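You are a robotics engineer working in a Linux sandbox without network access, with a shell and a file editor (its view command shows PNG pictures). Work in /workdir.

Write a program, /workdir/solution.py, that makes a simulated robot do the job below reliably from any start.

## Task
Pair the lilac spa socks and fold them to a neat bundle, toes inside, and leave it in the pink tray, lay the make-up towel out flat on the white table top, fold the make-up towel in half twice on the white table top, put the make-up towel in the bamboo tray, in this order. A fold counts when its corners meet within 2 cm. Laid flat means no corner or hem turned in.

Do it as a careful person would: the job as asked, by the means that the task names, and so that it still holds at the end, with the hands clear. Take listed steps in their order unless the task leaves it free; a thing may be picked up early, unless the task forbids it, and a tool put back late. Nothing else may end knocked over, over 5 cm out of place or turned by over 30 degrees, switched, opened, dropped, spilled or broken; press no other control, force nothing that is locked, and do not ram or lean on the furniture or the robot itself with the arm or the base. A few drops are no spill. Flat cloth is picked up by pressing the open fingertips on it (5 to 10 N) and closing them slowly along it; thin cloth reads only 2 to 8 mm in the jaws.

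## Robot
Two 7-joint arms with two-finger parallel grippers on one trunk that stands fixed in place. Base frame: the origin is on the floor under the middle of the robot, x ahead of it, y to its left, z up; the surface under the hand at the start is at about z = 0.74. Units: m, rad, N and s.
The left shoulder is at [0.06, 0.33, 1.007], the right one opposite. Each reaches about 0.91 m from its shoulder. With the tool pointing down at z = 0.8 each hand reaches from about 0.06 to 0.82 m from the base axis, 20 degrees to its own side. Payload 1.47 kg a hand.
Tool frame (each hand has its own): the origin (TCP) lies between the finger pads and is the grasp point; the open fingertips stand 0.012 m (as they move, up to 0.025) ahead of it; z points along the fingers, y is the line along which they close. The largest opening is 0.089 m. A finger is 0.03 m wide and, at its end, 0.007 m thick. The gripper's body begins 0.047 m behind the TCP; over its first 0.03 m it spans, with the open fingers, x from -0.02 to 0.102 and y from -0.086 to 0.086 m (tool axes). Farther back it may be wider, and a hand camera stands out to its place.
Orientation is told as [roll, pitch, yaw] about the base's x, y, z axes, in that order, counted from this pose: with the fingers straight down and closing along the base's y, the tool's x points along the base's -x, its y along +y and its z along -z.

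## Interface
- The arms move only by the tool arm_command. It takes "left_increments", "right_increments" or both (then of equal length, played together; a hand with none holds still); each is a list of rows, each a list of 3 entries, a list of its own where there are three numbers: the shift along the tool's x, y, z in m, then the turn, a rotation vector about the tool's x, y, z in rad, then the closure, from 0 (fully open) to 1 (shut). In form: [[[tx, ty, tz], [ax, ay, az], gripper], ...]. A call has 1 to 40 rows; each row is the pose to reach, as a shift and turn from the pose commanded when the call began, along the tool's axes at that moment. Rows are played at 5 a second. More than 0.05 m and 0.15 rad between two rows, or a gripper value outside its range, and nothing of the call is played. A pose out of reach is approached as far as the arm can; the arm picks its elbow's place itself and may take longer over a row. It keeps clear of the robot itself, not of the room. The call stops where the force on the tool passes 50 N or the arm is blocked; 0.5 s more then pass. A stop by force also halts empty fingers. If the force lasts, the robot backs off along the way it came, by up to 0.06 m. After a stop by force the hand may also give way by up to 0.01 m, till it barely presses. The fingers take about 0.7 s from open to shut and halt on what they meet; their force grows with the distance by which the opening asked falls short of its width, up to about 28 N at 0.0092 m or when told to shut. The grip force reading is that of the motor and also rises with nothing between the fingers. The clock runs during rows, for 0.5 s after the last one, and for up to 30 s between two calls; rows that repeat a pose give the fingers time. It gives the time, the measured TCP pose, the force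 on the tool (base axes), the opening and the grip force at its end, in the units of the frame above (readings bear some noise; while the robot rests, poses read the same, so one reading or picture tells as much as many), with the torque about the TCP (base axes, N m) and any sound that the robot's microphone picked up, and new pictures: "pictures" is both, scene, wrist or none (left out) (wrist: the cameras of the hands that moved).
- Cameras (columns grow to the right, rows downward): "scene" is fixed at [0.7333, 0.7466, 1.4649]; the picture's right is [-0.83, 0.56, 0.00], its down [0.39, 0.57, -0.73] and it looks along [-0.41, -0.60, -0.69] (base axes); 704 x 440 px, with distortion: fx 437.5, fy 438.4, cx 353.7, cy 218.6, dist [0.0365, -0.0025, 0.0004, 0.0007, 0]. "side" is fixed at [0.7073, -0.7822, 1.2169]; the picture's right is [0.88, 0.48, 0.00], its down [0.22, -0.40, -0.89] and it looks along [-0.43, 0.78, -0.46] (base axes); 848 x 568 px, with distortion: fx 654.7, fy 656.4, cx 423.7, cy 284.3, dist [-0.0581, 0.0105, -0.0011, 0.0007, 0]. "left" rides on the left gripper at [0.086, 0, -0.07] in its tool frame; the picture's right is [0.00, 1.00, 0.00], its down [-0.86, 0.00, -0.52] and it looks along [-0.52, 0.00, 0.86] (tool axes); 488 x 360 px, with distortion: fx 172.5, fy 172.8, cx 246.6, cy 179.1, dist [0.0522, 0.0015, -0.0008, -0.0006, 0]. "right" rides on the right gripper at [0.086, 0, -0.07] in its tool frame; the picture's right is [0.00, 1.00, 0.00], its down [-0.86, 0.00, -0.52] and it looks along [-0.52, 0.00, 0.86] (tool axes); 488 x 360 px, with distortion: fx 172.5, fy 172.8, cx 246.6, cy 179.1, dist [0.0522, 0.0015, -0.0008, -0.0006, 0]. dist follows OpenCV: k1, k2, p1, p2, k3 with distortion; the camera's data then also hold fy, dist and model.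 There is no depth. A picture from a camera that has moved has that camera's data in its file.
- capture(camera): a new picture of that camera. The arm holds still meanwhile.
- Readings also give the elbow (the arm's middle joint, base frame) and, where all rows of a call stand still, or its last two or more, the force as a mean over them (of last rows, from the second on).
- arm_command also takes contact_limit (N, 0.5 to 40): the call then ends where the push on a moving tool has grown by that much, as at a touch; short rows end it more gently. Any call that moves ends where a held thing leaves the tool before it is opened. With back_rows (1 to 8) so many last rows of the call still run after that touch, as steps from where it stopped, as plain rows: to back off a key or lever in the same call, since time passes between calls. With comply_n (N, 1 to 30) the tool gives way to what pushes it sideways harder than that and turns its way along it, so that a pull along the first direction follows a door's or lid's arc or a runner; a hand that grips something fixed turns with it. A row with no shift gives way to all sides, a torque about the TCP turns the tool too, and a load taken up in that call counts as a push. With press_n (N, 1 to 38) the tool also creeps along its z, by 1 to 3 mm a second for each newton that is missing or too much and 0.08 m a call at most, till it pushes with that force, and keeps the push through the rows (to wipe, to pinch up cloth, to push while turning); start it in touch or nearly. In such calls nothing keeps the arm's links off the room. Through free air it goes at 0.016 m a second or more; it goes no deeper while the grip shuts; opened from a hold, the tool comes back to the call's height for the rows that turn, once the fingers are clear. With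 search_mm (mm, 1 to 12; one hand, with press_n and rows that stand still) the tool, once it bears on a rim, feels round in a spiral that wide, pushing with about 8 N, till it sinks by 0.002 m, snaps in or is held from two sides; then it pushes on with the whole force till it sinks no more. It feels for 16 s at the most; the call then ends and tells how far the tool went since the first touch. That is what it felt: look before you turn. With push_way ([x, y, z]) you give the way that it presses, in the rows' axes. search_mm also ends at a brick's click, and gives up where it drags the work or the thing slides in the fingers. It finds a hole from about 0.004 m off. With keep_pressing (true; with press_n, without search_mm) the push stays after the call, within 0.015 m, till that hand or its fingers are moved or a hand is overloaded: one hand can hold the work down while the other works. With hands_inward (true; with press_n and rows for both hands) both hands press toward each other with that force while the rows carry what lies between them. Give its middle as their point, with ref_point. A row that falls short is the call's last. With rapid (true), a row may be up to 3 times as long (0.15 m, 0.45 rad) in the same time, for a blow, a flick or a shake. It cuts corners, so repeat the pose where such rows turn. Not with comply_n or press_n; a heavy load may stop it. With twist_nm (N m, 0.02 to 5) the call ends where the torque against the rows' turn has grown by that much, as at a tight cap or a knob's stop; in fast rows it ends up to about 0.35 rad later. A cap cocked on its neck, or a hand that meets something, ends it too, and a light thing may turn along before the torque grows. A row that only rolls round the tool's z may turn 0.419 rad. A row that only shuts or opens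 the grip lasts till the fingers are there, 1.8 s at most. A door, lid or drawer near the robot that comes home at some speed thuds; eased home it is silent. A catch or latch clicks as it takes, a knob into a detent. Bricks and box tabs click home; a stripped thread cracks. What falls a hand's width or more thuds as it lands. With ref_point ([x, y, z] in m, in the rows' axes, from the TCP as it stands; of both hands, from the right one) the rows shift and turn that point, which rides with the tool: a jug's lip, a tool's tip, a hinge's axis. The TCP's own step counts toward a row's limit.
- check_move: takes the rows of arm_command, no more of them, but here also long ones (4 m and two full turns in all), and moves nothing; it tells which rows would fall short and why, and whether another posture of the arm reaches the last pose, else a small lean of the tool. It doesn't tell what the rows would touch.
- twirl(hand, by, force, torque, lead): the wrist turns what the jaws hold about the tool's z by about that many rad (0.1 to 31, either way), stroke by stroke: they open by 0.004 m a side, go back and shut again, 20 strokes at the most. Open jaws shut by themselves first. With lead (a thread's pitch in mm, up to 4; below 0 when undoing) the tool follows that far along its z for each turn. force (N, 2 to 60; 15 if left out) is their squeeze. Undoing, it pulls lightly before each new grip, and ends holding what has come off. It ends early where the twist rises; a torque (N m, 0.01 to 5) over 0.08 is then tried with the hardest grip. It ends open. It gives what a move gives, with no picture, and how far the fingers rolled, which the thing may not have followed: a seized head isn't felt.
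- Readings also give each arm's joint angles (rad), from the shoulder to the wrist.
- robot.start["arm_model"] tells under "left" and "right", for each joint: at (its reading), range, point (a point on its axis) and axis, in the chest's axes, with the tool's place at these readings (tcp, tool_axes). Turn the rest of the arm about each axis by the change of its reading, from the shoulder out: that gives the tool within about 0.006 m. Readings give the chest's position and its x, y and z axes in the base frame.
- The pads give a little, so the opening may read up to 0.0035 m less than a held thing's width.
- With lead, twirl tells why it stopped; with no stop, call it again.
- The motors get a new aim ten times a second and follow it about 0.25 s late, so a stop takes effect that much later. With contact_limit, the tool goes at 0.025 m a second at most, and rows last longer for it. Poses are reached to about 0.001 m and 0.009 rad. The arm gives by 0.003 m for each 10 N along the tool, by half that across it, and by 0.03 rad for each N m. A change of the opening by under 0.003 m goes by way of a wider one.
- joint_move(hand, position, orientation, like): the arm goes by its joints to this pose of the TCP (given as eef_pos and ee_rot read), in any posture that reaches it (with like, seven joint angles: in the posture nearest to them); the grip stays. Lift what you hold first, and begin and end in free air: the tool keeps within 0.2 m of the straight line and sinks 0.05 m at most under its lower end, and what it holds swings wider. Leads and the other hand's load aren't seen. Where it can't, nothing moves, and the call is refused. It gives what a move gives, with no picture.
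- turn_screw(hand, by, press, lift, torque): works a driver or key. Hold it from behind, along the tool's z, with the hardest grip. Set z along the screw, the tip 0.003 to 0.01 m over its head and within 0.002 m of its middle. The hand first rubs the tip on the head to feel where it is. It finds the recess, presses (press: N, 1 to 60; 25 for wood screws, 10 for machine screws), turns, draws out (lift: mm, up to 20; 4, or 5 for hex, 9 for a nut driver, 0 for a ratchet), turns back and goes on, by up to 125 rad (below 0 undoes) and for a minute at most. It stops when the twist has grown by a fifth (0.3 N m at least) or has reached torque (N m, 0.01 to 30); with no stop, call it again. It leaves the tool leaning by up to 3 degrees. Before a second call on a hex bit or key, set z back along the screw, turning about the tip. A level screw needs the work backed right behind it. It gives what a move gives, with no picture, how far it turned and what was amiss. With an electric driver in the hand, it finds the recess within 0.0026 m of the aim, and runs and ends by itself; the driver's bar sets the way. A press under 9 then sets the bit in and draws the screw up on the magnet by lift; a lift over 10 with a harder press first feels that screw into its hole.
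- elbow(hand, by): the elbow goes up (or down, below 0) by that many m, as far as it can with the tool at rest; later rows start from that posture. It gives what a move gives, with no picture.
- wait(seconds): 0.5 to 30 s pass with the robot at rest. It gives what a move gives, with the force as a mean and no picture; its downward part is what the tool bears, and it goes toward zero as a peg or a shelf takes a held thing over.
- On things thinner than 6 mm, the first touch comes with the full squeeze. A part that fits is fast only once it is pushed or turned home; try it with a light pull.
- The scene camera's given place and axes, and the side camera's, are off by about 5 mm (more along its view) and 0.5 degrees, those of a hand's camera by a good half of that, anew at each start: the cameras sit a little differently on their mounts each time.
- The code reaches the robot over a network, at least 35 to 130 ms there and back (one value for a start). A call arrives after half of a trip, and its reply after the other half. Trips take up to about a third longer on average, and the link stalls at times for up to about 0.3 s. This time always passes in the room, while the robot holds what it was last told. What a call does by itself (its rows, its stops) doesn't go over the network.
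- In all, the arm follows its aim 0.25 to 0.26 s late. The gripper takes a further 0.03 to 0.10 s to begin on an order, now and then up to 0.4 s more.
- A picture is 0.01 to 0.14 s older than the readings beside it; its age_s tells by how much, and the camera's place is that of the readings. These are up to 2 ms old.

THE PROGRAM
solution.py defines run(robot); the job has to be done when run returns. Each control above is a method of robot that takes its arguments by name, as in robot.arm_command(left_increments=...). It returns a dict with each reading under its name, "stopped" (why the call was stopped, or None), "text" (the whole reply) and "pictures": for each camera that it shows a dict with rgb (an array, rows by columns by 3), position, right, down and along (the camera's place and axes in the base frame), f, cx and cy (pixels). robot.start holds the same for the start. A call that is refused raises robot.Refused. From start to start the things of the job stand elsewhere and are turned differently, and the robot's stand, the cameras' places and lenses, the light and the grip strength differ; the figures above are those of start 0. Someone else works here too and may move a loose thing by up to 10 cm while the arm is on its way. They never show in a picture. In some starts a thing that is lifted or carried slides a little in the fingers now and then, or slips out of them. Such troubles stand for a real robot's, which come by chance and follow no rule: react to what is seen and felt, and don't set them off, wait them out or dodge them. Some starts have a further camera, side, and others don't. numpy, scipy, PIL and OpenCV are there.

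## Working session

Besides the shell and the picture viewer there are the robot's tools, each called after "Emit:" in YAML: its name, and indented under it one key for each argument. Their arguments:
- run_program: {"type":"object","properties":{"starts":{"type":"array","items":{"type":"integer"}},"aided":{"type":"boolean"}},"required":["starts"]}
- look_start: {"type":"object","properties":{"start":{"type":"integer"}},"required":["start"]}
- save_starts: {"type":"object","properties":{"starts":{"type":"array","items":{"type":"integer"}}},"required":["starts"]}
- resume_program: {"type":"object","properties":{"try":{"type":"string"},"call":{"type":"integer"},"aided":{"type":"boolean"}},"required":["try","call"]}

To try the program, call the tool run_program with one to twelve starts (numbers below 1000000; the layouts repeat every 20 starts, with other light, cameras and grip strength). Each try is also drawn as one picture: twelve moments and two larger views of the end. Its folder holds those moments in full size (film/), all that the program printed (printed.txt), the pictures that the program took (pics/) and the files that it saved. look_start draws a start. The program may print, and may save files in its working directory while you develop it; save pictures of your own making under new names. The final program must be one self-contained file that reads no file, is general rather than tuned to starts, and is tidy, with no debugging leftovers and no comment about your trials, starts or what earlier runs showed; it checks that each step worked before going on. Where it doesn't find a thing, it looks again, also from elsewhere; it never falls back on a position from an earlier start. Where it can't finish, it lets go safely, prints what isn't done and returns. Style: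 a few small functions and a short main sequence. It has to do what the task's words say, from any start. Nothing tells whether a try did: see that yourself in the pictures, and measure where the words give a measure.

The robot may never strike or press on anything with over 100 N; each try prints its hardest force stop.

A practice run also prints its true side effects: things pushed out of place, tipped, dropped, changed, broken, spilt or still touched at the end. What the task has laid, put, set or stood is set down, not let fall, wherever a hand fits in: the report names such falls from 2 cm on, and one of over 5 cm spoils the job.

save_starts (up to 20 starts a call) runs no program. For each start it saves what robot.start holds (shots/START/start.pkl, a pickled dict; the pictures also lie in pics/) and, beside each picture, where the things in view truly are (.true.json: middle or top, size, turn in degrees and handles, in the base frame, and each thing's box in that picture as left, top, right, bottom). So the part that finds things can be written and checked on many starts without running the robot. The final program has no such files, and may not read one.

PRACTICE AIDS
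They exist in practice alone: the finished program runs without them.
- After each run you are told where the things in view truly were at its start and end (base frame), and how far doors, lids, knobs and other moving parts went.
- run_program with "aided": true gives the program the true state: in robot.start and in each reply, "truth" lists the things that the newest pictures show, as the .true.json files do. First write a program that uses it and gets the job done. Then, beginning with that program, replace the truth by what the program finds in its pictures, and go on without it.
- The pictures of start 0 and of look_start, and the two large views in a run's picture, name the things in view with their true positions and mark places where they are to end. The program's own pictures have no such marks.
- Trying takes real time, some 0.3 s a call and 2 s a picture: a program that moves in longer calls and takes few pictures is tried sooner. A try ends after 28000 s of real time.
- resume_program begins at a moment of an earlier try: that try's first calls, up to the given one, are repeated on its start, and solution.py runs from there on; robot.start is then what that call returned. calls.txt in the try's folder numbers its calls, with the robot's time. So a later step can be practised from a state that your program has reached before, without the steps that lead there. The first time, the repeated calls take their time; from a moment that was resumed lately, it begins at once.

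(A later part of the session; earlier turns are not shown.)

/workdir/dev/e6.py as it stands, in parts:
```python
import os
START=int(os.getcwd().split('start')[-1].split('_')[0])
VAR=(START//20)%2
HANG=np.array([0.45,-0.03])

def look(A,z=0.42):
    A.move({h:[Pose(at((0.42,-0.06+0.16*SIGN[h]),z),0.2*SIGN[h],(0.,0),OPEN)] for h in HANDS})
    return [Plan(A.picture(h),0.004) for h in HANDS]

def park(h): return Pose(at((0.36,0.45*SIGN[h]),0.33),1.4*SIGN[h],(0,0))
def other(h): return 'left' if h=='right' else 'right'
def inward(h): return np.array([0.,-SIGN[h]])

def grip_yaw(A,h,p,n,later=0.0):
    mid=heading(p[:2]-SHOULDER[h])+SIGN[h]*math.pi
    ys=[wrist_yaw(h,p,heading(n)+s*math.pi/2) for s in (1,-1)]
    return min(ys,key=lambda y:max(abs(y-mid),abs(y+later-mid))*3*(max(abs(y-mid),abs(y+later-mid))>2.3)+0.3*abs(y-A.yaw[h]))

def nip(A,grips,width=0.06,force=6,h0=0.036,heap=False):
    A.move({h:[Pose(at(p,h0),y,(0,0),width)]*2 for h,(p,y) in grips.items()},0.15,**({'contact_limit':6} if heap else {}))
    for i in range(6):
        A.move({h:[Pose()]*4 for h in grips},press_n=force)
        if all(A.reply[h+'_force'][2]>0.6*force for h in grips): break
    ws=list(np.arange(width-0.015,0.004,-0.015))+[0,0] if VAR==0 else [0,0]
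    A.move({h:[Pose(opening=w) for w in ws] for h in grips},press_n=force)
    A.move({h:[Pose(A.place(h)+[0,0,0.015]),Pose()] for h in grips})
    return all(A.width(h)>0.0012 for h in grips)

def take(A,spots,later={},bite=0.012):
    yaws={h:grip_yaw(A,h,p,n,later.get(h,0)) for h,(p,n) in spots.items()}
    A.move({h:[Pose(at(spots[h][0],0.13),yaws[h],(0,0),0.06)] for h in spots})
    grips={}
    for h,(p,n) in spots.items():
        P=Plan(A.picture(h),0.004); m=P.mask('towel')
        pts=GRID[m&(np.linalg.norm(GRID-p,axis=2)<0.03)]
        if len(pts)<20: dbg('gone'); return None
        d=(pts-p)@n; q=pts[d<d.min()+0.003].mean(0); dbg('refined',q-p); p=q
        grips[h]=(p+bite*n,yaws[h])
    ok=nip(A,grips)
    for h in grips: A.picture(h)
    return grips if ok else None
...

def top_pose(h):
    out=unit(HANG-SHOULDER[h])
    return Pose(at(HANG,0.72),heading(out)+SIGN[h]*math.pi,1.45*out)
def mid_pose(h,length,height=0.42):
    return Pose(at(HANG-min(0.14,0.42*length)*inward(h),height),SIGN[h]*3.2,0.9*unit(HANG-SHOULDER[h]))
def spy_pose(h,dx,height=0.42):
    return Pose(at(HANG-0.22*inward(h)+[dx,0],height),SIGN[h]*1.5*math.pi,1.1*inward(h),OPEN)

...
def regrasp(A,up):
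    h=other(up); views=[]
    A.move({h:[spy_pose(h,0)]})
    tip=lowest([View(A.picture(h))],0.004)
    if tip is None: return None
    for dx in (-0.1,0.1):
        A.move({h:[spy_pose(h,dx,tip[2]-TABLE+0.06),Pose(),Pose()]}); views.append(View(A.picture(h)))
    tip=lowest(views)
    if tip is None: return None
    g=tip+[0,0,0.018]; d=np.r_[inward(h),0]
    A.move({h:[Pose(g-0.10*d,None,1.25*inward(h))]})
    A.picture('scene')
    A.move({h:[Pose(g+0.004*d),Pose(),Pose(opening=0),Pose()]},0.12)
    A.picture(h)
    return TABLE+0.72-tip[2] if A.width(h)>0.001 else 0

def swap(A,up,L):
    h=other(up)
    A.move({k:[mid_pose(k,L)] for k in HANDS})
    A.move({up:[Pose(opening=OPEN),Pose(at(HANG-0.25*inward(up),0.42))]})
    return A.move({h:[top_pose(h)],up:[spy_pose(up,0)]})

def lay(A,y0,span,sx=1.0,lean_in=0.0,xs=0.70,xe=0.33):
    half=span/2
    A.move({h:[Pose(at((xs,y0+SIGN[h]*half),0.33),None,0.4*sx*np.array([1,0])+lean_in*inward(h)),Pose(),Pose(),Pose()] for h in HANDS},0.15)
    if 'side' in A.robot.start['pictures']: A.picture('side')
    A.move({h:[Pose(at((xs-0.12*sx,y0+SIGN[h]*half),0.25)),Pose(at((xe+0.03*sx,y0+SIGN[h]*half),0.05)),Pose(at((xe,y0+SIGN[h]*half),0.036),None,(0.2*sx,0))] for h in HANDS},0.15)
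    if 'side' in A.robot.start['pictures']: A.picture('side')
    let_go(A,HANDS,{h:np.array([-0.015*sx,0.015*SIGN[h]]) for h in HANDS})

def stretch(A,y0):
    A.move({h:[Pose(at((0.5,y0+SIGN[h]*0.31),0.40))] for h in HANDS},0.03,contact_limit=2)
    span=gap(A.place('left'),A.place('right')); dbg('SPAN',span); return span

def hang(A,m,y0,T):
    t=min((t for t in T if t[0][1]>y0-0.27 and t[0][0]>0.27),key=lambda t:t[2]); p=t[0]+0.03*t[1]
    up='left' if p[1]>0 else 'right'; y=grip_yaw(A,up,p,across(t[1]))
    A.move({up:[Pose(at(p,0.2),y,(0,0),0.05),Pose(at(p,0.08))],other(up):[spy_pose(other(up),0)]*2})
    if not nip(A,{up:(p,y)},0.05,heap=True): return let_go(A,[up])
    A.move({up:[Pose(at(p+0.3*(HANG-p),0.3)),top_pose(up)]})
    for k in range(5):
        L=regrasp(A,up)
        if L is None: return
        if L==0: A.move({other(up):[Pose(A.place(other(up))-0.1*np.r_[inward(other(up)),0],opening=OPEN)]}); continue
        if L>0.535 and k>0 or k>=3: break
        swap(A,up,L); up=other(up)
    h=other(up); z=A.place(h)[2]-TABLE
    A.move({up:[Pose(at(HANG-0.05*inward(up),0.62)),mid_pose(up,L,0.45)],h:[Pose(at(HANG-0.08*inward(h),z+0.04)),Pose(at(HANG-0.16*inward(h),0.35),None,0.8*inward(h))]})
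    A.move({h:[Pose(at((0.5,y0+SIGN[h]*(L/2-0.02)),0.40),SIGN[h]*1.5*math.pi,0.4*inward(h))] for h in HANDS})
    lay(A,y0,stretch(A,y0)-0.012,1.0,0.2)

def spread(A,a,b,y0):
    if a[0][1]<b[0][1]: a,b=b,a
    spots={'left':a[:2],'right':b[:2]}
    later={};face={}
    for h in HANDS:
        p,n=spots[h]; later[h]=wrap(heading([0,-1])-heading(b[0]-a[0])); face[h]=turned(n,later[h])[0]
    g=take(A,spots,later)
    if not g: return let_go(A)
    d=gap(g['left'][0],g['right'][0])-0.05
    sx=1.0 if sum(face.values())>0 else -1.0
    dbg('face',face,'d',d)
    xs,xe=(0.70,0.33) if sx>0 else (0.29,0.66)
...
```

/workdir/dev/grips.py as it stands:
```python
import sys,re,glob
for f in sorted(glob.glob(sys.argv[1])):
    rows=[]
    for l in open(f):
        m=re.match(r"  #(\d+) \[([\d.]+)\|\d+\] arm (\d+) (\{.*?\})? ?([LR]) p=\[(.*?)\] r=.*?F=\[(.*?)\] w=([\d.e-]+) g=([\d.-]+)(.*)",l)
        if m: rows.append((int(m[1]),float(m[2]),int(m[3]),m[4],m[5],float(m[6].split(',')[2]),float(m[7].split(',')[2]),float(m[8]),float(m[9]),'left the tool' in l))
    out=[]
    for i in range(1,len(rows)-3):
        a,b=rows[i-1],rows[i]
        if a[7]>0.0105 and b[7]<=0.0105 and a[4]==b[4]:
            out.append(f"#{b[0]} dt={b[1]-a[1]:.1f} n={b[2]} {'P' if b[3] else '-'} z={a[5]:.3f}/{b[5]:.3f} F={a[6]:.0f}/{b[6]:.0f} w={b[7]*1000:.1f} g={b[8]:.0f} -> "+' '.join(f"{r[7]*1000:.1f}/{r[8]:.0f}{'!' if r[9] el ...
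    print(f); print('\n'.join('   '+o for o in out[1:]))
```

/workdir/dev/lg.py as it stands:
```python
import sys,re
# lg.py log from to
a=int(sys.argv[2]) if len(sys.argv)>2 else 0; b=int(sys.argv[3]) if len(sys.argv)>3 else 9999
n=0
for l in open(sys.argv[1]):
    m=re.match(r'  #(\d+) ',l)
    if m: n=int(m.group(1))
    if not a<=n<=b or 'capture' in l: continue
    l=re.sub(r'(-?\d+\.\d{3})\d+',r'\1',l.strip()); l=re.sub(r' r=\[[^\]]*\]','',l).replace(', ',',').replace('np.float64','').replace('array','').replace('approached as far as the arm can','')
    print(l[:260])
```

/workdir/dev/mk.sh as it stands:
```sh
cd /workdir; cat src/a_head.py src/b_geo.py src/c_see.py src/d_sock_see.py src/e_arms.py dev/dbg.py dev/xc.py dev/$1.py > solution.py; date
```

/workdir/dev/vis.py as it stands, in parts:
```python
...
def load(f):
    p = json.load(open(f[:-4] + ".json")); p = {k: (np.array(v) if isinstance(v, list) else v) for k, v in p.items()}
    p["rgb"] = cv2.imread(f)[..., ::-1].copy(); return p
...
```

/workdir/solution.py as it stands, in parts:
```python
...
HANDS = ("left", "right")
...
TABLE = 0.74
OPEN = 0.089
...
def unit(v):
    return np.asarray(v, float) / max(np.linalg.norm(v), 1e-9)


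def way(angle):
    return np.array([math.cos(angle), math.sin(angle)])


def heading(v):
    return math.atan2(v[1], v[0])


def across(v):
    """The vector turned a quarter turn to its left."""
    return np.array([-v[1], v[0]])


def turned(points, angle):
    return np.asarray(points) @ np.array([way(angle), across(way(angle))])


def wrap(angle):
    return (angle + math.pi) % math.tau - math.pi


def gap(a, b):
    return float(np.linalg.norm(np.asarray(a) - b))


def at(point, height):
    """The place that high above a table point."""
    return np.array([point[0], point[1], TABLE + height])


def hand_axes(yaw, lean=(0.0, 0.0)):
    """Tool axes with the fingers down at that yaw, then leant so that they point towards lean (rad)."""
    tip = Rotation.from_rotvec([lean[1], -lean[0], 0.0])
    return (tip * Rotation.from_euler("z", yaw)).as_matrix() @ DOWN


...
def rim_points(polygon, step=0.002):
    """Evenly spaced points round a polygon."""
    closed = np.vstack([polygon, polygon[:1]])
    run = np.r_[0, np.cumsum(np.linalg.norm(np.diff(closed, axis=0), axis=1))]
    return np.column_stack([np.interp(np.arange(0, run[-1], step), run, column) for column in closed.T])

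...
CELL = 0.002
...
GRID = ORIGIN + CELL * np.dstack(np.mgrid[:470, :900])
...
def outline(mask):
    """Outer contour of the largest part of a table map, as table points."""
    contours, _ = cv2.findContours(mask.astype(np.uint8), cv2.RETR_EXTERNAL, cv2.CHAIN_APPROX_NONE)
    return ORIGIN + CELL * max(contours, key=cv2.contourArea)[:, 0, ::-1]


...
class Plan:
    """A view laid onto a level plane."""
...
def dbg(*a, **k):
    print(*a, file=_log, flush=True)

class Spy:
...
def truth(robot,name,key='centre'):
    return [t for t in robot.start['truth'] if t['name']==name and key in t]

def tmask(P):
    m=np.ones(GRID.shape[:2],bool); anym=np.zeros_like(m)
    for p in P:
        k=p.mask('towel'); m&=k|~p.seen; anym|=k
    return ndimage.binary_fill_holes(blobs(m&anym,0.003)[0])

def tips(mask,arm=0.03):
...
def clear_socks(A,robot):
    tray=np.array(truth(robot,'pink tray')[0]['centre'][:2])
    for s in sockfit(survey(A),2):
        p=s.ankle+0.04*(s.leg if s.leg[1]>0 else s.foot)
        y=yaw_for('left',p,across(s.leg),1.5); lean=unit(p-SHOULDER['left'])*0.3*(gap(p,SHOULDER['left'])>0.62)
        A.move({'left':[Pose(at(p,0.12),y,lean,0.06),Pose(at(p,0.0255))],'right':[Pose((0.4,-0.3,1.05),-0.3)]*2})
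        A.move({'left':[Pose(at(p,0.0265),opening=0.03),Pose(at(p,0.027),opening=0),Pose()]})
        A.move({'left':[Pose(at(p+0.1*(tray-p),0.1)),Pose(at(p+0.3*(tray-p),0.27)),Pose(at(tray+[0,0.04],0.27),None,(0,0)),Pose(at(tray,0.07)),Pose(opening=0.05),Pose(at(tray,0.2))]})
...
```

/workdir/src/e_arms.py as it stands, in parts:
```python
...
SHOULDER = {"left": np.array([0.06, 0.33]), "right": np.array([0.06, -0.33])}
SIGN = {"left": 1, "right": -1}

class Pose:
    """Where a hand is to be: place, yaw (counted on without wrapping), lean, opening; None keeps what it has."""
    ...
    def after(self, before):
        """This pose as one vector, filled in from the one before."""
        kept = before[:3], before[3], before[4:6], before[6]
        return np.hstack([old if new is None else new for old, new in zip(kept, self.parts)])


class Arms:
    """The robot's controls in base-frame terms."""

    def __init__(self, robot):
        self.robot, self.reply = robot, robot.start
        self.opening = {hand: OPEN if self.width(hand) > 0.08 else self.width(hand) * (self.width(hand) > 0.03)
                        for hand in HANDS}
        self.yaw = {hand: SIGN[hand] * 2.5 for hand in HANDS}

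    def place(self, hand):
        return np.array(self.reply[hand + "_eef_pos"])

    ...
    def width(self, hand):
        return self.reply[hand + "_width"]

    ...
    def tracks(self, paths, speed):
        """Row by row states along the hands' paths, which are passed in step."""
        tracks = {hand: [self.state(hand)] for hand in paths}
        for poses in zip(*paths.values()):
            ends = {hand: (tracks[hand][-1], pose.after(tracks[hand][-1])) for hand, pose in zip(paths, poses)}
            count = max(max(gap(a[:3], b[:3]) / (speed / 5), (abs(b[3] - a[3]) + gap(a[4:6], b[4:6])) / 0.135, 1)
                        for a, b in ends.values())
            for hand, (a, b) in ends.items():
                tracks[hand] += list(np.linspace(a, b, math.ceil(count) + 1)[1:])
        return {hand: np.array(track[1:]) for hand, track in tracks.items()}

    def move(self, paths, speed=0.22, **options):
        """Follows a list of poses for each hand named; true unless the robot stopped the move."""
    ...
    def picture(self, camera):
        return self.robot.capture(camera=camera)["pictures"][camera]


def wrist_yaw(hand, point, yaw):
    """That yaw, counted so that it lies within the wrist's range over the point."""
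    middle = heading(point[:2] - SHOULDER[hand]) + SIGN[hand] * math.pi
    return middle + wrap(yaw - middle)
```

```bash
cd /workdir; python3 - <<'E'
s=open('src/e_arms.py').read()
s=s.replace("ends = {hand: (tracks[hand][-1], pose.after(tracks[hand][-1])) for hand, pose in zip(paths, poses)}",
"ends = {hand: (tracks[hand][-1], in_reach(hand, pose.after(tracks[hand][-1])))\n                    for hand, pose in zip(paths, poses)}")
s=s.replace("class Arms:",'''def in_reach(hand, state):
    """The state, with the tool leant away from the shoulder as far as the arm needs to get there."""
    state = state.copy()
    out = np.r_[unit(state[:2] - SHOULDER[hand]), 0]
    for _ in range(50):
        along = hand_axes(0.0, state[4:6])[:, 2]
        wrist = state[:3] - 0.25 * along - 0.076 * unit(out - (out @ along) * along)
        if gap(wrist, [*SHOULDER[hand], SHOULDER_Z]) < 0.635 or state[4:6] @ out[:2] > 1.1:
            break
        state[4:6] += 0.025 * out[:2]
    return state


class Arms:''')
s=s.replace('SIGN = {','SHOULDER_Z = 1.007\nSIGN = {')
open('src/e_arms.py','w').write(s)
s=open('dev/e6.py').read()
a=s.index('def top_pose'); b=s.index('def lay(')
air=s[a:b].replace("    A.picture('scene')\n","").replace("    A.picture(h)\n    return TABLE","    return TABLE")
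open('dev/e7.py','w').write('''import os
START=int(os.getcwd().split('start')[-1].split('_')[0])
VAR=(START//20)%2
HANG=np.array([0.45,-0.03])

def look(A,z=0.44):
    A.move({h:[Pose(at((0.42,-0.03+0.17*SIGN[h]),z),math.pi*SIGN[h],(0.3,0),OPEN)] for h in HANDS})
    return [Plan(A.picture(h),0.004) for h in HANDS]
def side(A):
    if 'side' in A.robot.start['pictures']: A.picture('side')

def park(h): return Pose(at((0.36,0.45*SIGN[h]),0.33),None,(0,0))
def other(h): return 'left' if h=='right' else 'right'
def inward(h): return np.array([0.,-SIGN[h]])

def grip_yaw(A,h,p,n,later=0.0,prefer=None):
    mid=heading(p[:2]-SHOULDER[h])+SIGN[h]*math.pi
    ys=[wrist_yaw(h,p,heading(n)+s*math.pi/2) for s in (1,-1)]
    return min(ys,key=lambda y:max(abs(y-mid),abs(y+later-mid))*3*(max(abs(y-mid),abs(y+later-mid))>2.5)+0.3*abs(y-(A.yaw[h] if prefer is None else prefer)))

def nip(A,spots,depth=0.032,force=6,h0=0.036,heap=False,rim=0.014):
    w=depth+rim
    A.move({h:[Pose(at(p+(depth-w/2)*n,h0),y,(0,0),w)]*2 for h,(p,n,y) in spots.items()},0.15,**({'contact_limit':6} if heap else {}))
    for i in range(6):
        A.move({h:[Pose()]*4 for h in spots},press_n=force)
        if all(A.reply[h+'_force'][2]>0.6*force for h in spots): break
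    if VAR==0 and not heap:
        A.move({h:[Pose(A.place(h)+np.r_[k*(w/2-0.002)*n,0],opening=(1-k)*w) for k in [*np.linspace(0,1,8)[1:],1]] for h,(p,n,y) in spots.items()},press_n=force)
    else:
        A.move({h:[Pose(opening=o) for o in list(np.arange(w-0.015,0.004,-0.015))+[0,0]] for h in spots},press_n=force)
    A.move({h:[Pose(A.place(h)+[0,0,0.015]),Pose()] for h in spots})
    return all(A.width(h)>0.0012 for h in spots)

def take(A,spots,later={},prefer={},depth=0.032,h0=0.036):
    yaws={h:grip_yaw(A,h,p,n,later.get(h,0),prefer.get(h)) for h,(p,n) in spots.items()}
    A.move({h:[Pose(at(spots[h][0],0.13),yaws[h],(0,0),depth+0.014) if h in spots else park(h)] for h in HANDS})
    for h in spots: A.picture(h)
    ok=nip(A,{h:(p,n,yaws[h]) for h,(p,n) in spots.items()},depth,h0=h0)
    for h in spots: A.picture(h)
    return yaws if ok else None

def let_go(A,hs=HANDS,away={}):
    A.move({h:[Pose(opening=max(A.opening[h],0.03)),Pose(),Pose(A.place(h)+[*away.get(h,(0,0)),0.03]),Pose(A.place(h)+[*away.get(h,(0,0)),0.10])] for h in hs},0.12)

'''+air+'''def lay(A,y0,span,sx=1.0,lean_in=0.0,xs=0.70,xe=0.33):
    half=span/2
    A.move({h:[Pose(at((xs,y0+SIGN[h]*half),0.35),None,0.4*sx*np.array([1,0])+lean_in*inward(h)),Pose(),Pose(),Pose()] for h in HANDS},0.15)
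    A.move({h:[Pose(at((xs-0.12*sx,y0+SIGN[h]*half),0.26)),Pose(at((xe+0.03*sx,y0+SIGN[h]*half),0.05)),Pose(at((xe,y0+SIGN[h]*half),0.036),None,(0.2*sx,0))] for h in HANDS},0.15)
    side(A)
    let_go(A,HANDS,{h:np.array([-0.015*sx,0.015*SIGN[h]]) for h in HANDS})

def stretch(A,y0):
    A.move({h:[Pose(at((0.5,y0+SIGN[h]*0.31),0.40))] for h in HANDS},0.03,contact_limit=2)
    span=gap(A.place('left'),A.place('right')); dbg('SPAN',span); return span

def hang(A,m,y0,T,k):
    t=min((t for t in T if t[0][1]>y0-0.29 and t[0][0]>0.27),key=lambda t:t[2]); p,n=t[:2]
    if k%2:
        d=ndimage.distance_transform_edt(m); p=GRID[np.unravel_index(d.argmax(),d.shape)]-0.03*n
    up='left' if p[1]>0 else 'right'; y=grip_yaw(A,up,p,n)
    A.move({up:[Pose(at(p+0.03*n,0.2),y,(0,0),0.06),Pose(at(p+0.03*n,0.08))],other(up):[spy_pose(other(up),0)]*2})
    if not nip(A,{up:(p,n,y)},0.06,heap=True,rim=0): return let_go(A,[up])
    A.move({up:[Pose(at(p+0.3*(HANG-p),0.3)),top_pose(up)]})
    for k in range(5):
        L=regrasp(A,up)
        if L is None: return
        if L==0: A.move({other(up):[Pose(A.place(other(up))-0.1*np.r_[inward(other(up)),0],opening=OPEN)]}); continue
        if L>0.505 and k>0 or k>=3: break
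        swap(A,up,L); up=other(up)
    h=other(up); z=A.place(h)[2]-TABLE
    A.move({up:[Pose(at(HANG-0.05*inward(up),0.62)),mid_pose(up,L,0.45)],h:[Pose(at(HANG-0.08*inward(h),z+0.04)),Pose(at(HANG-0.16*inward(h),0.35),None,0.8*inward(h))]})
    A.move({h:[Pose(at((0.5,y0+SIGN[h]*(L/2-0.02)),0.40),SIGN[h]*1.5*math.pi,0.4*inward(h))] for h in HANDS})
    lay(A,y0,stretch(A,y0)-0.012,1.0,0.2,0.72,0.37)

def spread(A,a,b,y0):
    if a[0][1]<b[0][1]: a,b=b,a
    spots={'left':a[:2],'right':b[:2]}
    dy=wrap(heading([0,-1])-heading(b[0]-a[0]))
    yaws=take(A,spots,{h:dy for h in HANDS})
    if not yaws: return let_go(A)
    g={h:A.place(h)[:2] for h in HANDS}
    d=gap(*g.values())-0.03
    sx=1.0 if turned(a[1]+b[1],dy)[0]>0 else -1.0
    xs,xe=(0.72,0.35) if sx>0 else (0.28,0.62)
    ok=A.move({h:[Pose(at(g[h]+0.015*unit(g[other(h)]-g[h]),0.12)),Pose(at((0.5,y0+SIGN[h]*d/2),0.40),yaws[h]+dy)] for h in HANDS},0.18)
    lay(A,y0,stretch(A,y0)-0.012,sx,0,xs,xe)

def quad(m):
    c=outline(m); box=cv2.boxPoints(cv2.minAreaRect(c.astype('f4'))).astype(float)
    for _ in range(2):
        lines=[]
        for a,b in zip(box,np.roll(box,-1,0)):
            u=unit(b-a); s,d=(c-a)@u,(c-a)@across(u)
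            pts=c[(s>0.015)&(s<gap(a,b)-0.015)&(np.abs(d)<0.03)]
            if len(pts)<10: return box,1.0
            vx,vy,x,y=cv2.fitLine(pts.astype('f4'),cv2.DIST_L1,0,0.001,0.001).ravel(); n=across([vx,vy]); lines.append((n,n@[x,y]))
        box=np.array([np.linalg.solve([p[0],q[0]],[p[1],q[1]]) for p,q in zip(np.roll(np.array(lines,object),1,0),lines)]) if False else np.array([np.linalg.solve([lines[i-1][0],lines[i][0]],[lines[i-1][1],lines[i][1]]) for i in range(4)])
    r=rim_points(box)
    off=max(spatial.cKDTree(c).query(r)[0].max(),spatial.cKDTree(r).query(c)[0].max())
    dbg('QUAD',box.round(3).tolist(),[round(gap(box[i],box[i-1]),3) for i in range(4)],round(off,4))
    return box,off

def fold(A,spots,targets,top,depth=0.032,h0=0.036,prefer={}):
    yaws=take(A,spots,prefer=prefer,depth=depth,h0=h0)
    if not yaws: let_go(A,spots); return False
    P={}
    for h,(p,n) in spots.items():
        a=A.place(h)[:2]; b=targets[h]-(depth-0.002)*n+(a-p-(depth-0.002)*n); L=gap(a,b)
        P[h]=[Pose(at(a+0.12*(b-a),0.026+0.27*L)),Pose(at(a+0.5*(b-a),0.026+0.50*L)),Pose(at(a+0.8*(b-a),0.026+top+0.3*L),None,-0.3*n),Pose(at(a+0.97*(b-a),0.026+top+0.1*L),None,-0.45*n),Pose(at(b,0.03+top))]
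    for i,j in ((0,2),(2,4),(4,5)):
        A.move({h:P[h][i:j] for h in spots},0.12); side(A)
        for h in spots: A.picture(h)
    let_go(A,spots,{h:0.03*spots[h][1] for h in spots})
    return True

def run(robot):
    A=Arms(Spy(robot))
    A.yaw={'left':0.,'right':0.}
    clear_socks(A,robot)
    y0=truth(robot,'white table top','top')[0]['top'][1]
    hung=0
    for k in range(6):
        P=look(A); m=tmask(P); T=tips(m)
        area=m.sum()*CELL**2
        dbg('LOOK',A.robot.n,area,[(t[0].round(3).tolist(),round(math.degrees(t[2]))) for t in T])
        if area>0.11:
            box,off=quad(m)
            if off<0.009: break
        if k==5: return
        pairs=[(gap(a[0],b[0]),a,b) for a,b in itertools.combinations(T,2)]
        edge=[(abs(d-0.47)/0.02+max(a[2],1.6)/0.2+max(b[2],1.6)/0.2,a,b) for d,a,b in pairs if 0.42<d<0.51 and max(a[2],b[2])<2.0] if area>0.07 else []
        if edge: dbg('EDGE'); spread(A,*min(edge,key=lambda e:e[0])[1:],y0)
        else: dbg('HANG'); hang(A,m,y0,T,hung); hung+=1
    def corners(box):
        L=box[np.argsort(-box[:,1])]; return {h:c[np.argsort(c[:,0])] for h,c in zip(HANDS,(L[:2],L[2:]))}
    C=corners(box); s={h:0.02*unit(C[other(h)][0]-C[h][0]) for h in HANDS}
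    dbg('FOLD1')
    if not fold(A,{h:(C[h][0]+s[h],unit(C[h][1]-C[h][0])) for h in HANDS},{h:C[h][1]+s[h] for h in HANDS},0.004,prefer={h:SIGN[h]*1.5*math.pi for h in HANDS}): return
    C=corners(quad(tmask(look(A)))[0]); a,b=C['right'].mean(0),C['left'].mean(0)
    dbg('FOLD2')
    if not fold(A,{'right':(a,unit(b-a))},{'right':b},0.008,h0=0.04): return
    C=corners(quad(tmask(look(A)))[0]); b,a=C['right'].mean(0),C['left'].mean(0); n=unit(b-a); L=gap(a,b)
    t=truth(robot,'bamboo tray','top')[0]; c=np.array(t['top'][:2]); u=way(math.radians(t[[k for k in t if 'turn' in k or 'yaw' in k][0]]))
    out=unit(c-SHOULDER['left']); u*=np.sign(u@(out if abs(u@out)>0.3 else n)); dy=wrap(heading(u)-heading(n))
    dbg('STOW')
    yaws=take(A,{'left':(a,n)},{'left':dy},h0=0.046,depth=0.036)
    if not yaws: return
    e=c-(L/2-0.03)*u
    A.move({'left':[Pose(at(a+0.08*n,0.13)),Pose(at(a+0.7*L*n,0.31)),Pose(at(e+(L-0.06)*u,0.31),yaws['left']+dy,0.5*u)]},0.15)
    side(A); A.picture('left'); A.picture('scene')
    A.move({'left':[Pose(at(e+(L-0.09)*u,0.21),None,0.5*u),Pose(at(e+0.02*u,0.075),None,0.4*u),Pose(at(e,0.045),None,0.2*u)]},0.12)
    side(A); A.picture('left'); A.picture('scene')
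    let_go(A,['left'],{'left':-0.01*u})
    A.move({'left':[Pose(at(c-0.1*out,0.25),wrist_yaw('left',c,heading(out)+math.pi),0.5*out)]}); A.picture('left')
''')
E
sh dev/mk.sh e7; python3 -m py_compile solution.py; python3 -c "
import json;print([t for t in json.load(open('shots/2/pics/000_scene.true.json'))['things'] if 'bamboo' in t['name']])"
```

```text
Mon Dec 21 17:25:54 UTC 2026
[{'name': 'bamboo tray', 'top': [0.836, 0.583, 0.746], 'size': [0.291, 0.211], 'yaw': 107.0}]
```

Emit:
run_program:
  starts: [0,2,7,12,17,23,28,32,34,39]
  aided: true

```text
start 0: the program ran to its end; ended at 357 s after 168 calls; force stops 0; side effects: none; picture: runs/009_start0/film.png
truly, at the start (base frame, m): pink tray top [0.316, 0.382, 0.746], turned -83.0 degrees; lilac spa sock middle [0.583, -0.013, 0.743]; lilac spa sock middle [0.325, 0.016, 0.743]; make-up towel middle [0.328, -0.29, 0.761]; white table top top [0.584, -0.1, 0.74], turned -90.0 degrees; bamboo tray top [0.569, 0.375, 0.746], turned -90.0 degrees; bamboo tray middle [0.569, 0.375, 0.757], turned -90.0 degrees; pink tray middle [0.316, 0.382, 0.757], turned -83.0 degrees
truly, at the end (base frame, m): pink tray top [0.316, 0.382, 0.746], turned -83.0 degrees; lilac spa sock middle [0.302, 0.393, 0.779]; lilac spa sock middle [0.325, 0.396, 0.759]; make-up towel middle [0.484, -0.101, 0.743]; white table top top [0.584, -0.1, 0.74], turned -90.0 degrees; bamboo tray top [0.569, 0.375, 0.746], turned -90.0 degrees

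start 2: the program ran to its end; ended at 373 s after 180 calls; force stops 1, the hardest at 50 N; side effects: none; picture: runs/009_start2/film.png
truly, at the start (base frame, m): pink tray top [0.41, 0.383, 0.746], turned -92.0 degrees; lilac spa sock middle [0.633, 0.057, 0.743]; lilac spa sock middle [0.376, 0.061, 0.743]; make-up towel middle [0.399, -0.264, 0.761]; white table top top [0.634, -0.05, 0.74], turned -90.0 degrees; bamboo tray top [0.836, 0.583, 0.746], turned 107.0 degrees; pink tray middle [0.41, 0.383, 0.757], turned -92.0 degrees; folded blue t-shirt middle [0.438, -0.534, 0.769], turned -89.0 degrees; folded grey t-shirt middle [0.455, -0.529, 0.749], turned -91.0 degrees
truly, at the end (base frame, m): lilac spa sock middle [0.396, 0.39, 0.778]; lilac spa sock middle [0.423, 0.391, 0.757]; make-up towel middle [0.446, -0.058, 0.745]; white table top top [0.634, -0.05, 0.74], turned -90.0 degrees; bamboo tray top [0.836, 0.583, 0.746], turned 107.0 degrees

start 7: the program did not end by itself; ended at 16 s after 7 calls; force stops 0; side effects: the physics blew up; spa sock2 is still touched; picture: runs/009_start7/film.png
truly, at the start (base frame, m): pink tray top [0.372, 0.402, 0.746], turned -102.0 degrees; lilac spa sock middle [0.286, 0.047, 0.743]; lilac spa sock middle [0.564, 0.059, 0.743]; make-up towel middle [0.37, -0.296, 0.762]; white table top top [0.584, -0.1, 0.74], turned -90.0 degrees; bamboo tray top [0.77, 0.42, 0.746], turned 123.0 degrees; pink tray middle [0.372, 0.402, 0.757], turned -102.0 degrees

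start 12: the program ran to its end; ended at 533 s after 249 calls; force stops 0; side effects: none; picture: runs/009_start12/film.png
truly, at the start (base frame, m): pink tray top [0.35, 0.409, 0.746], turned -90.0 degrees; lilac spa sock middle [0.424, 0.085, 0.743]; lilac spa sock middle [0.633, 0.06, 0.743]; make-up towel middle [0.413, -0.216, 0.761]; white table top top [0.634, -0.05, 0.74], turned -90.0 degrees; bamboo tray top [0.625, 0.433, 0.746], turned -92.0 degrees; pink tray middle [0.35, 0.409, 0.757], turned -90.0 degrees; folded blue t-shirt middle [0.438, -0.534, 0.769], turned -89.0 degrees; bamboo tray middle [0.625, 0.433, 0.757], turned -92.0 degrees; folded grey t-shirt middle [0.455, -0.529, 0.749], turned -91.0 degrees
truly, at the end (base frame, m): pink tray top [0.35, 0.409, 0.746], turned -90.0 degrees; lilac spa sock middle [0.349, 0.415, 0.758]; lilac spa sock middle [0.332, 0.43, 0.78]; make-up towel middle [0.391, -0.063, 0.748]; white table top top [0.634, -0.05, 0.74], turned -90.0 degrees; bamboo tray top [0.625, 0.433, 0.746], turned -92.0 degrees

start 17: the program ran to its end; ended at 322 s after 158 calls; force stops 0; side effects: none; picture: runs/009_start17/film.png
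truly, at the start (base frame, m): pink tray top [0.384, 0.408, 0.746], turned -78.0 degrees; lilac spa sock middle [0.534, 0.021, 0.743]; lilac spa sock middle [0.325, 0.04, 0.743]; make-up towel middle [0.37, -0.287, 0.761]; white table top top [0.584, -0.1, 0.74], turned -90.0 degrees; bamboo tray top [0.781, 0.485, 0.746], turned -16.0 degrees; pink tray middle [0.384, 0.408, 0.757], turned -78.0 degrees
truly, at the end (base frame, m): pink tray top [0.384, 0.408, 0.746], turned -78.0 degrees; lilac spa sock middle [0.417, 0.418, 0.78]; lilac spa sock middle [0.396, 0.427, 0.76]; make-up towel middle [0.49, -0.096, 0.743]; white table top top [0.584, -0.1, 0.74], turned -90.0 degrees; bamboo tray top [0.781, 0.485, 0.746], turned -16.0 degrees

start 23: the program ran to its end; ended at 205 s after 106 calls; force stops 0; side effects: none; picture: runs/009_start23/film.png
truly, at the start (base frame, m): pink tray top [0.361, 0.381, 0.746], turned -85.0 degrees; lilac spa sock middle [0.424, 0.012, 0.743]; lilac spa sock middle [0.634, 0.017, 0.743]; make-up towel middle [0.44, -0.282, 0.762]; white table top top [0.634, -0.1, 0.74], turned -90.0 degrees; bamboo tray top [0.619, 0.375, 0.746], turned -90.0 degrees; pink tray middle [0.361, 0.381, 0.757], turned -85.0 degrees; bamboo tray middle [0.619, 0.375, 0.757], turned -90.0 degrees
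truly, at the end (base frame, m): pink tray top [0.361, 0.381, 0.746], turned -85.0 degrees; lilac spa sock middle [0.349, 0.395, 0.757]; lilac spa sock middle [0.364, 0.406, 0.776]; make-up towel middle [0.461, -0.079, 0.746]; white table top top [0.634, -0.1, 0.74], turned -90.0 degrees; bamboo tray top [0.619, 0.375, 0.746], turned -90.0 degrees

start 28: the program ran to its end; ended at 252 s after 146 calls; force stops 0; side effects: none; picture: runs/009_start28/film.png
truly, at the start (base frame, m): pink tray top [0.37, 0.374, 0.746], turned -96.0 degrees; lilac spa sock middle [0.324, 0.071, 0.743]; lilac spa sock middle [0.584, 0.1, 0.743]; make-up towel middle [0.362, -0.248, 0.761]; white table top top [0.584, -0.05, 0.74], turned -90.0 degrees; bamboo tray top [0.755, 0.486, 0.746], turned -91.0 degrees; green t-shirt middle [0.712, -0.49, 0.785]; folded blue t-shirt middle [0.388, -0.534, 0.769], turned -89.0 degrees; folded grey t-shirt middle [0.405, -0.529, 0.749], turned -91.0 degrees; pink tray middle [0.37, 0.374, 0.757], turned -96.0 degrees
truly, at the end (base frame, m): lilac spa sock middle [0.37, 0.38, 0.757]; lilac spa sock middle [0.381, 0.383, 0.781]; make-up towel middle [0.391, -0.062, 0.746]; white table top top [0.584, -0.05, 0.74], turned -90.0 degrees; bamboo tray top [0.755, 0.486, 0.746], turned -91.0 degrees

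start 32: the program ran to its end; ended at 213 s after 114 calls; force stops 0; side effects: none; picture: runs/009_start32/film.png
truly, at the start (base frame, m): pink tray top [0.35, 0.409, 0.746], turned -90.0 degrees; lilac spa sock middle [0.424, 0.085, 0.743]; lilac spa sock middle [0.633, 0.06, 0.743]; make-up towel middle [0.413, -0.216, 0.761]; white table top top [0.634, -0.05, 0.74], turned -90.0 degrees; bamboo tray top [0.625, 0.433, 0.746], turned -92.0 degrees; bamboo tray middle [0.625, 0.433, 0.757], turned -92.0 degrees; pink tray middle [0.35, 0.409, 0.757], turned -90.0 degrees; folded blue t-shirt middle [0.438, -0.534, 0.769], turned -89.0 degrees; folded grey t-shirt middle [0.455, -0.529, 0.749], turned -91.0 degrees
truly, at the end (base frame, m): pink tray top [0.35, 0.409, 0.746], turned -90.0 degrees; lilac spa sock middle [0.335, 0.415, 0.756]; lilac spa sock middle [0.344, 0.423, 0.78]; make-up towel middle [0.576, -0.045, 0.746]; white table top top [0.634, -0.05, 0.74], turned -90.0 degrees; bamboo tray top [0.625, 0.433, 0.746], turned -92.0 degrees

start 34: the program ran to its end; ended at 331 s after 157 calls; force stops 0; side effects: none; picture: runs/009_start34/film.png
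truly, at the start (base frame, m): pink tray top [0.34, 0.474, 0.746], turned -106.0 degrees; lilac spa sock middle [0.283, 0.133, 0.743]; lilac spa sock middle [0.559, 0.155, 0.743]; make-up towel middle [0.373, -0.199, 0.762]; white table top top [0.584, 0.0, 0.74], turned -90.0 degrees; bamboo tray top [0.704, 0.654, 0.746], turned -81.0 degrees; pink tray middle [0.34, 0.474, 0.757], turned -106.0 degrees
truly, at the end (base frame, m): pink tray top [0.34, 0.474, 0.746], turned -106.0 degrees; lilac spa sock middle [0.336, 0.475, 0.757]; lilac spa sock middle [0.346, 0.478, 0.777]; make-up towel middle [0.397, -0.018, 0.747]; white table top top [0.584, 0.0, 0.74], turned -90.0 degrees; bamboo tray top [0.704, 0.654, 0.746], turned -81.0 degrees

start 39: the program ran to its end; ended at 194 s after 105 calls; force stops 0; side effects: none; picture: runs/009_start39/film.png
truly, at the start (base frame, m): pink tray top [0.452, 0.338, 0.746], turned -124.0 degrees; lilac spa sock middle [0.584, -0.031, 0.743]; lilac spa sock middle [0.423, -0.034, 0.743]; make-up towel middle [0.38, -0.348, 0.762]; white table top top [0.634, -0.15, 0.74], turned -90.0 degrees; bamboo tray top [0.813, 0.493, 0.746], turned 33.0 degrees; pink tray middle [0.452, 0.338, 0.757], turned -124.0 degrees
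truly, at the end (base frame, m): pink tray top [0.452, 0.338, 0.746], turned -124.0 degrees; lilac spa sock middle [0.445, 0.345, 0.774]; lilac spa sock middle [0.438, 0.361, 0.757]; make-up towel middle [0.449, -0.158, 0.746]; white table top top [0.634, -0.15, 0.74], turned -90.0 degrees; bamboo tray top [0.813, 0.493, 0.746], turned 33.0 degrees
```

```bash
cd /workdir; python3 dev/lg.py runs/009_start7/log.txt | tail -4; for s in 0 2 12 17 23 28 32 34 39; do echo == $s; python3 dev/lg.py runs/009_start$s/log.txt 12| grep -E "LOOK|QUAD|SPAN|EDGE|HANG|FOLD|STOW|left the|reach|stopped" | grep -v contact_limit | sed -E 's/ p=\[.*g=[0-9.]+//; s/\(\[[-0-9.,]*\],([0-9]+)\)/\1/g; s/QUAD \[\[.*\]\] /QUAD /; s/; the comm.*//' | cut -c1-110 | tr '\n' '|'; echo; done;  python3 dev/grips.py 'runs/009_start[03]*/log.txt'
```

```text
#4 [6.1|5] arm 15  L p=[0.264,0.091,0.767] F=[0.9,0.1,-0.8] w=0.060 g=0.2 R p=[0.400,-0.301,1.046] F=[0.0,-0.3,0.8] w=0.088 g=0.1
#5 [7.8|12] arm 3  L p=[0.271,0.094,0.768] F=[0.3,0.1,3.9] w=0.005 g=19.4
#6 [13.4|29] arm 23  L p=[0.367,0.405,0.940] F=[-0.2,0.4,-0.3] w=0.049 g=0.0
#7 [16.4|31] arm 12  L p=[-1.487,0.194,1.787] F=[160928433.0,-99513940.9,-139670375.9] w=0.067 g=3.4 R p=[-0.877,0.157,1.805] F=[253.5,94.0,-76.9] w=0.081 g=0.1 stopped in row 1: the simulation cannot go on; the commanded pose is now the measured one
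== 0
LOOK 13 0.034 [131,120,101,128,109,106,92,93]|HANG|SPAN 0.444|LOOK 73 0.049 [93,107,103,100]|HANG|SPAN 0.557|LOOK 111 0.075 [105,91,99,90]|EDGE|SPAN 0.508|LOOK 130 0.073 [105,96,101,99,103]|EDGE|SPAN 0.524|LOOK 149 0.072 [126,93,104,99,90]|EDGE|SPAN 0.420|LOOK 168 0.129 [102,109,106,99]|QUAD [0.286,0.452,0.286,0.445] 0.009|
== 2
LOOK 13 0.032 [92,122,106,88,131,102]|HANG|#42 [101.9|14] arm 8  R stopped in row 7 (right hand): the held thing left the tool|LOOK 52 0.035 [128,101,131,126,60]|HANG|SPAN 0.527|LOOK 90 0.055 [55,104,103,77]|HANG|SPAN 0.550|LOOK 139 0.078 [103,103,103,78]|EDGE|#149 [328.3|13] arm 13  L left hand out of reach,: row 11 (row 11: joint 1,6 at its end (1 is at the shoulder)|SPAN 0.410|#151 [332.4|6] arm 11  L left hand out of reach,: row 5 (row 5: joint 5,6,7 at its end (1 is at the shoulder);|#152 [335.4|10] arm 16  L left hand out of reach,: row 11 (row 11: joint 1,6 at its end (1 is at the shoulder)|#154 [337.6|5] arm 7  L left hand out of reach,: row 4 (row 4: joint 1,6 at its end (1 is at the shoulder); sh|LOOK 157 0.103 [91,105,94,104]|EDGE|#158 [345.8|5] arm 10  L left hand out of reach,: row 10 (row 10: joint 6,7 at its end (1 is at the shoulder);|#161 [347.3|2] arm 5  L left hand out of reach,: row 3 (row 3: joint 6,7 at its end (1 is at the shoulder); sh|#168 [357.6|5] arm 8 {'press_n': 6} L stopped in row 3 (right hand): the force on the tool passed its limit at|#172 [361.9|2] arm 12  L left hand out of reach,: row 9 (row 9: joint 6,7 at its end (1 is at the shoulder); s|SPAN 0.448|#174 [365.5|3] arm 11  L left hand out of reach,: row 8 (row 8: joint 5,6,7 at its end (1 is at the shoulder);|#175 [368.5|4] arm 18  L left hand out of reach,: row 12 (row 12: joint 6,7 at its end (1 is at the shoulder);|#177 [369.9|2] arm 7  L left hand out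 of reach,: row 3 (row 3: joint 6,7 at its end (1 is at the shoulder); sh|LOOK 180 0.096 [90,107,105,100]|
== 12
LOOK 13 0.032 [110,115,105,106,131,103]|HANG|SPAN 0.540|LOOK 62 0.082 [96,101,100,94]|HANG|#75 [169.1|6] arm 7  L left hand out of reach,: row 5 (row 5: joint 6 at its end (1 is at the shoulder); short|#103 [231.5|21] arm 17  L left hand out of reach,: row 17 (row 17: joint 5,6 at its end (1 is at the shoulder)|SPAN 0.548|#105 [234.2|3] arm 11  L left hand out of reach,: row 1 (row 1: joint 5,6 at its end (1 is at the shoulder); s|LOOK 111 0.075 [96,104,64]|HANG|SPAN 0.552|#155 [337.5|4] arm 11  L left hand out of reach,: row 1 (row 1: joint 5,6 at its end (1 is at the shoulder); s|LOOK 161 0.067 [67,105,101,99]|HANG|#174 [374.4|7] arm 7  L left hand out of reach,: row 5 (row 5: joint 6 at its end (1 is at the shoulder); shor|#202 [435.0|24] arm 17  L left hand out of reach,: row 17 (row 17: joint 6 at its end (1 is at the shoulder); |SPAN 0.542|#204 [438.2|5] arm 11  L left hand out of reach,: row 1 (row 1: joint 5,6 at its end (1 is at the shoulder); s|LOOK 210 0.078 [97,108,104,56]|HANG|#241 [519.1|39] arm 17  L left hand out of reach,: row 17 (row 17: joint 6 at its end (1 is at the shoulder); |SPAN 0.545|#243 [521.9|4] arm 11  L left hand out of reach,: row 1 (row 1: joint 5,6 at its end (1 is at the shoulder); s|LOOK 249 0.074 [75,110,106,104,107]|
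== 17
LOOK 13 0.032 [121,106,109,88,99,97]|HANG|SPAN 0.544|LOOK 63 0.071 [115,109,103,105,68]|EDGE|SPAN 0.439|LOOK 82 0.053 [128,124,78,130,118,122]|HANG|SPAN 0.561|LOOK 120 0.078 [89,107,99,97]|EDGE|SPAN 0.542|LOOK 139 0.075 [104,105,98,101]|EDGE|SPAN 0.428|LOOK 158 0.129 [100,105,101,106]|QUAD [0.292,0.441,0.284,0.452] 0.010|
== 23
LOOK 13 0.031 [103,124,112,96,99]|HANG|SPAN 0.546|LOOK 50 0.079 [89,105,107,67]|EDGE|LOOK 64 0.081 [90,111,104,71]|EDGE|#72 [154.1|5] arm 2  L stopped in row 2 (left hand): the held thing left the tool|LOOK 78 0.081 [83,114,108,71]|EDGE|LOOK 92 0.081 [87,112,106,71]|EDGE|#100 [198.8|7] arm 2  L stopped in row 2 (left hand): the held thing left the tool|LOOK 106 0.081 [89,113,106,74]|
== 28
LOOK 13 0.032 [106,122,105,89,101]|HANG|SPAN 0.538|LOOK 74 0.083 [105,104,105,102]|EDGE|#75 [170.7|4] arm 14  L left hand out of reach,: row 10 (row 10: joint 6,7 at its end (1 is at the shoulder); |#78 [172.8|2] arm 8  L left hand out of reach,: row 1 (row 1: joint 6,7 at its end (1 is at the shoulder); sho|#89 [186.3|2] arm 7  L left hand out of reach,: row 5 (row 5: joint 6,7 at its end (1 is at the shoulder); sho|LOOK 92 0.083 [119,105,104,105,105]|EDGE|#93 [192.3|6] arm 14  L left hand out of reach,: row 10 (row 10: joint 6,7 at its end (1 is at the shoulder); |#96 [193.2|1] arm 8  L left hand out of reach,: row 1 (row 1: joint 6,7 at its end (1 is at the shoulder); sho|#107 [206.7|3] arm 7  L left hand out of reach,: row 5 (row 5: joint 6,7 at its end (1 is at the shoulder); sh|LOOK 110 0.083 [121,104,104,105,103]|EDGE|#111 [212.6|3] arm 14  L left hand out of reach,: row 10 (row 10: joint 6,7 at its end (1 is at the shoulder);|#114 [213.4|2] arm 8  L left hand out of reach,: row 1 (row 1: joint 6,7 at its end (1 is at the shoulder); sh|#125 [226.9|3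] arm 7  L left hand out of reach,: row 6 (row 6: joint 6,7 at its end (1 is at the shoulder); sh|LOOK 128 0.083 [105,104,105,106,120]|EDGE|#129 [233.6|4] arm 14  L left hand out of reach,: row 10 (row 10: joint 6,7 at its end (1 is at the shoulder);|#132 [235.7|3] arm 8  L left hand out of reach,: row 1 (row 1: joint 6,7 at its end (1 is at the shoulder); sh|#143 [249.4|3] arm 7  L left hand out of reach,: row 5 (row 5: joint 6,7 at its end (1 is at the shoulder); sh|LOOK 146 0.083 [105,105,105,101]|
== 32
LOOK 13 0.031 [131,87,119,109,118,123,96]|HANG|SPAN 0.540|LOOK 49 0.080 [108,98,97,106,123]|EDGE|LOOK 63 0.081 [105,101,96,108,125]|EDGE|LOOK 77 0.082 [109,107,97,114,103]|EDGE|SPAN 0.413|LOOK 95 0.123 [103,107,88,104]|QUAD [0.443,0.3,0.432,0.261] 0.011|EDGE|SPAN 0.523|LOOK 114 0.071 [96,87,66,98]|
== 34
LOOK 13 0.030 [130,119,128,108,111,101]|HANG|SPAN 0.556|LOOK 50 0.077 [84,106,123,65]|EDGE|LOOK 64 0.080 [85,112,127,63]|EDGE|SPAN 0.400|LOOK 82 0.070 [95,114,61]|HANG|SPAN 0.554|LOOK 119 0.057 [56,106,91,113]|HANG|SPAN 0.558|LOOK 157 0.080 [101,108,104,94,130]|
== 39
LOOK 13 0.031 [98,108,95,92,99]|HANG|SPAN 0.537|LOOK 49 0.076 [49,101,106,76]|EDGE|LOOK 63 0.077 [51,111,105,77]|EDGE|LOOK 77 0.078 [53,103,106,86]|EDGE|LOOK 91 0.077 [49,104,106,88]|EDGE|LOOK 105 0.078 [50,103,105,89]|
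runs/009_start0/log.txt
   #8 dt=6.4 n=3 - z=0.768/0.769 F=4/5 w=2.3 g=6 -> 49.7/0 83.6/0
   #19 dt=2.8 n=5 P z=0.768/0.770 F=5/6 w=8.3 g=28 -> 8.3/28 8.4/27
   #29 dt=7.2 n=8 - z=1.093/1.094 F=-0/-0 w=8.2 g=9 -> 7.1/7 88.7/0
   #40 dt=7.2 n=8 - z=1.020/1.023 F=0/-0 w=7.0 g=12 -> 7.0/6 7.0/6
   #52 dt=4.5 n=8 - z=1.012/1.009 F=1/0 w=7.8 g=24 -> 7.4/24 88.9/0
   #63 dt=4.3 n=8 - z=1.024/1.025 F=-0/-1 w=7.5 g=21 -> 7.3/22 6.4/20
   #79 dt=2.7 n=5 P z=0.771/0.775 F=6/6 w=8.9 g=22 -> 8.2/21 6.7/16
   #90 dt=3.3 n=8 - z=1.119/1.118 F=1/0 w=2.9 g=27 -> 2.9/28 88.7/0
   #101 dt=4.1 n=8 - z=0.941/0.942 F=0/0 w=2.4 g=28 -> 2.9/28 2.4/28
   #118 dt=2.3 n=8 P z=0.766/0.768 F=6/5 w=4.3 g=27 -> 4.3/27 4.3/27
   #137 dt=2.2 n=8 P z=0.767/0.768 F=5/5 w=3.8 g=28 -> 3.8/28 3.2/28
   #156 dt=2.2 n=8 P z=0.767/0.768 F=4/6 w=3.1 g=20 -> 3.1/20 3.1/19
runs/009_start32/log.txt
   #8 dt=2.6 n=3 - z=0.769/0.769 F=6/7 w=1.7 g=28 -> 50.7/0 84.1/0
   #28 dt=4.3 n=8 - z=0.934/0.933 F=-1/1 w=2.8 g=28 -> 2.8/28 89.1/0
   #39 dt=3.7 n=8 - z=0.947/0.946 F=-1/0 w=3.0 g=27 -> 2.8/28 2.8/28
   #56 dt=3.0 n=4 P z=0.768/0.768 F=6/6 w=0.0 g=23 -> 0.0/23 30.2/0
   #70 dt=7.0 n=4 P z=0.769/0.768 F=6/6 w=0.1 g=0 -> 0.1/1 30.1/0
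   #83 dt=6.8 n=4 P z=0.769/0.771 F=4/6 w=5.6 g=20 -> 4.3/16 3.5/28
   #102 dt=3.0 n=4 P z=0.768/0.769 F=5/6 w=4.7 g=18 -> 4.7/18 4.2/18
runs/009_start34/log.txt
   #8 dt=2.8 n=3 - z=0.765/0.768 F=0/6 w=4.1 g=28 -> 49.4/0 83.7/0
   #18 dt=2.6 n=5 P z=0.777/0.778 F=5/5 w=7.7 g=25 -> 7.7/25 5.9/20
   #29 dt=4.1 n=8 - z=1.107/1.103 F=-1/1 w=4.1 g=28 -> 4.1/27 88.8/0
   #40 dt=7.2 n=8 - z=0.952/0.955 F=-0/-1 w=4.0 g=6 -> 4.1/28 4.1/28
   #57 dt=6.8 n=4 P z=0.769/0.770 F=5/5 w=0.0 g=10 -> 0.0/9 30.0/0
   #70 dt=2.6 n=4 P z=0.770/0.772 F=4/6 w=6.5 g=19 -> 4.2/28 4.1/28
   #87 dt=7.4 n=5 P z=0.768/0.771 F=4/6 w=7.1 g=4 -> 2.8/28 2.8/27
   #98 dt=3.9 n=8 - z=1.089/1.091 F=-1/-0 w=2.9 g=28 -> 2.9/28 88.3/0
   #109 dt=4.2 n=8 - z=0.964/0.964 F=0/-0 w=2.4 g=28 -> 2.9/28 2.9/28
   #125 dt=3.0 n=5 P z=0.767/0.771 F=5/6 w=8.8 g=28 -> 8.8/28 7.9/26
   #136 dt=3.1 n=8 - z=0.994/0.994 F=0/1 w=2.7 g=28 -> 2.7/28 88.9/0
   #147 dt=4.1 n=8 - z=0.952/0.950 F=1/-0 w=3.0 g=28 -> 2.7/28 2.7/28
runs/009_start39/log.txt
   #8 dt=2.8 n=3 - z=0.766/0.768 F=0/2 w=3.8 g=24 -> 50.2/0 83.7/0
   #18 dt=3.3 n=5 P z=0.772/0.770 F=4/4 w=6.0 g=18 -> 6.0/18 5.6/17
   #28 dt=4.1 n=8 - z=1.084/1.080 F=-0/0 w=4.6 g=23 -> 2.9/23 89.1/0
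   #39 dt=3.4 n=8 - z=0.950/0.955 F=-0/1 w=3.3 g=24 -> 2.9/23 2.9/23
   #56 dt=6.8 n=4 P z=0.769/0.769 F=5/5 w=0.0 g=19 -> 0.0/19 30.0/0
   #70 dt=7.0 n=4 P z=0.769/0.768 F=6/6 w=0.0 g=16 -> 0.0/16 30.0/0
   #84 dt=3.0 n=4 P z=0.769/0.767 F=5/7 w=0.0 g=14 -> 0.0/14 30.2/0
   #98 dt=2.8 n=4 P z=0.769/0.768 F=5/6 w=0.0 g=14 -> 0.0/15 30.1/0
```

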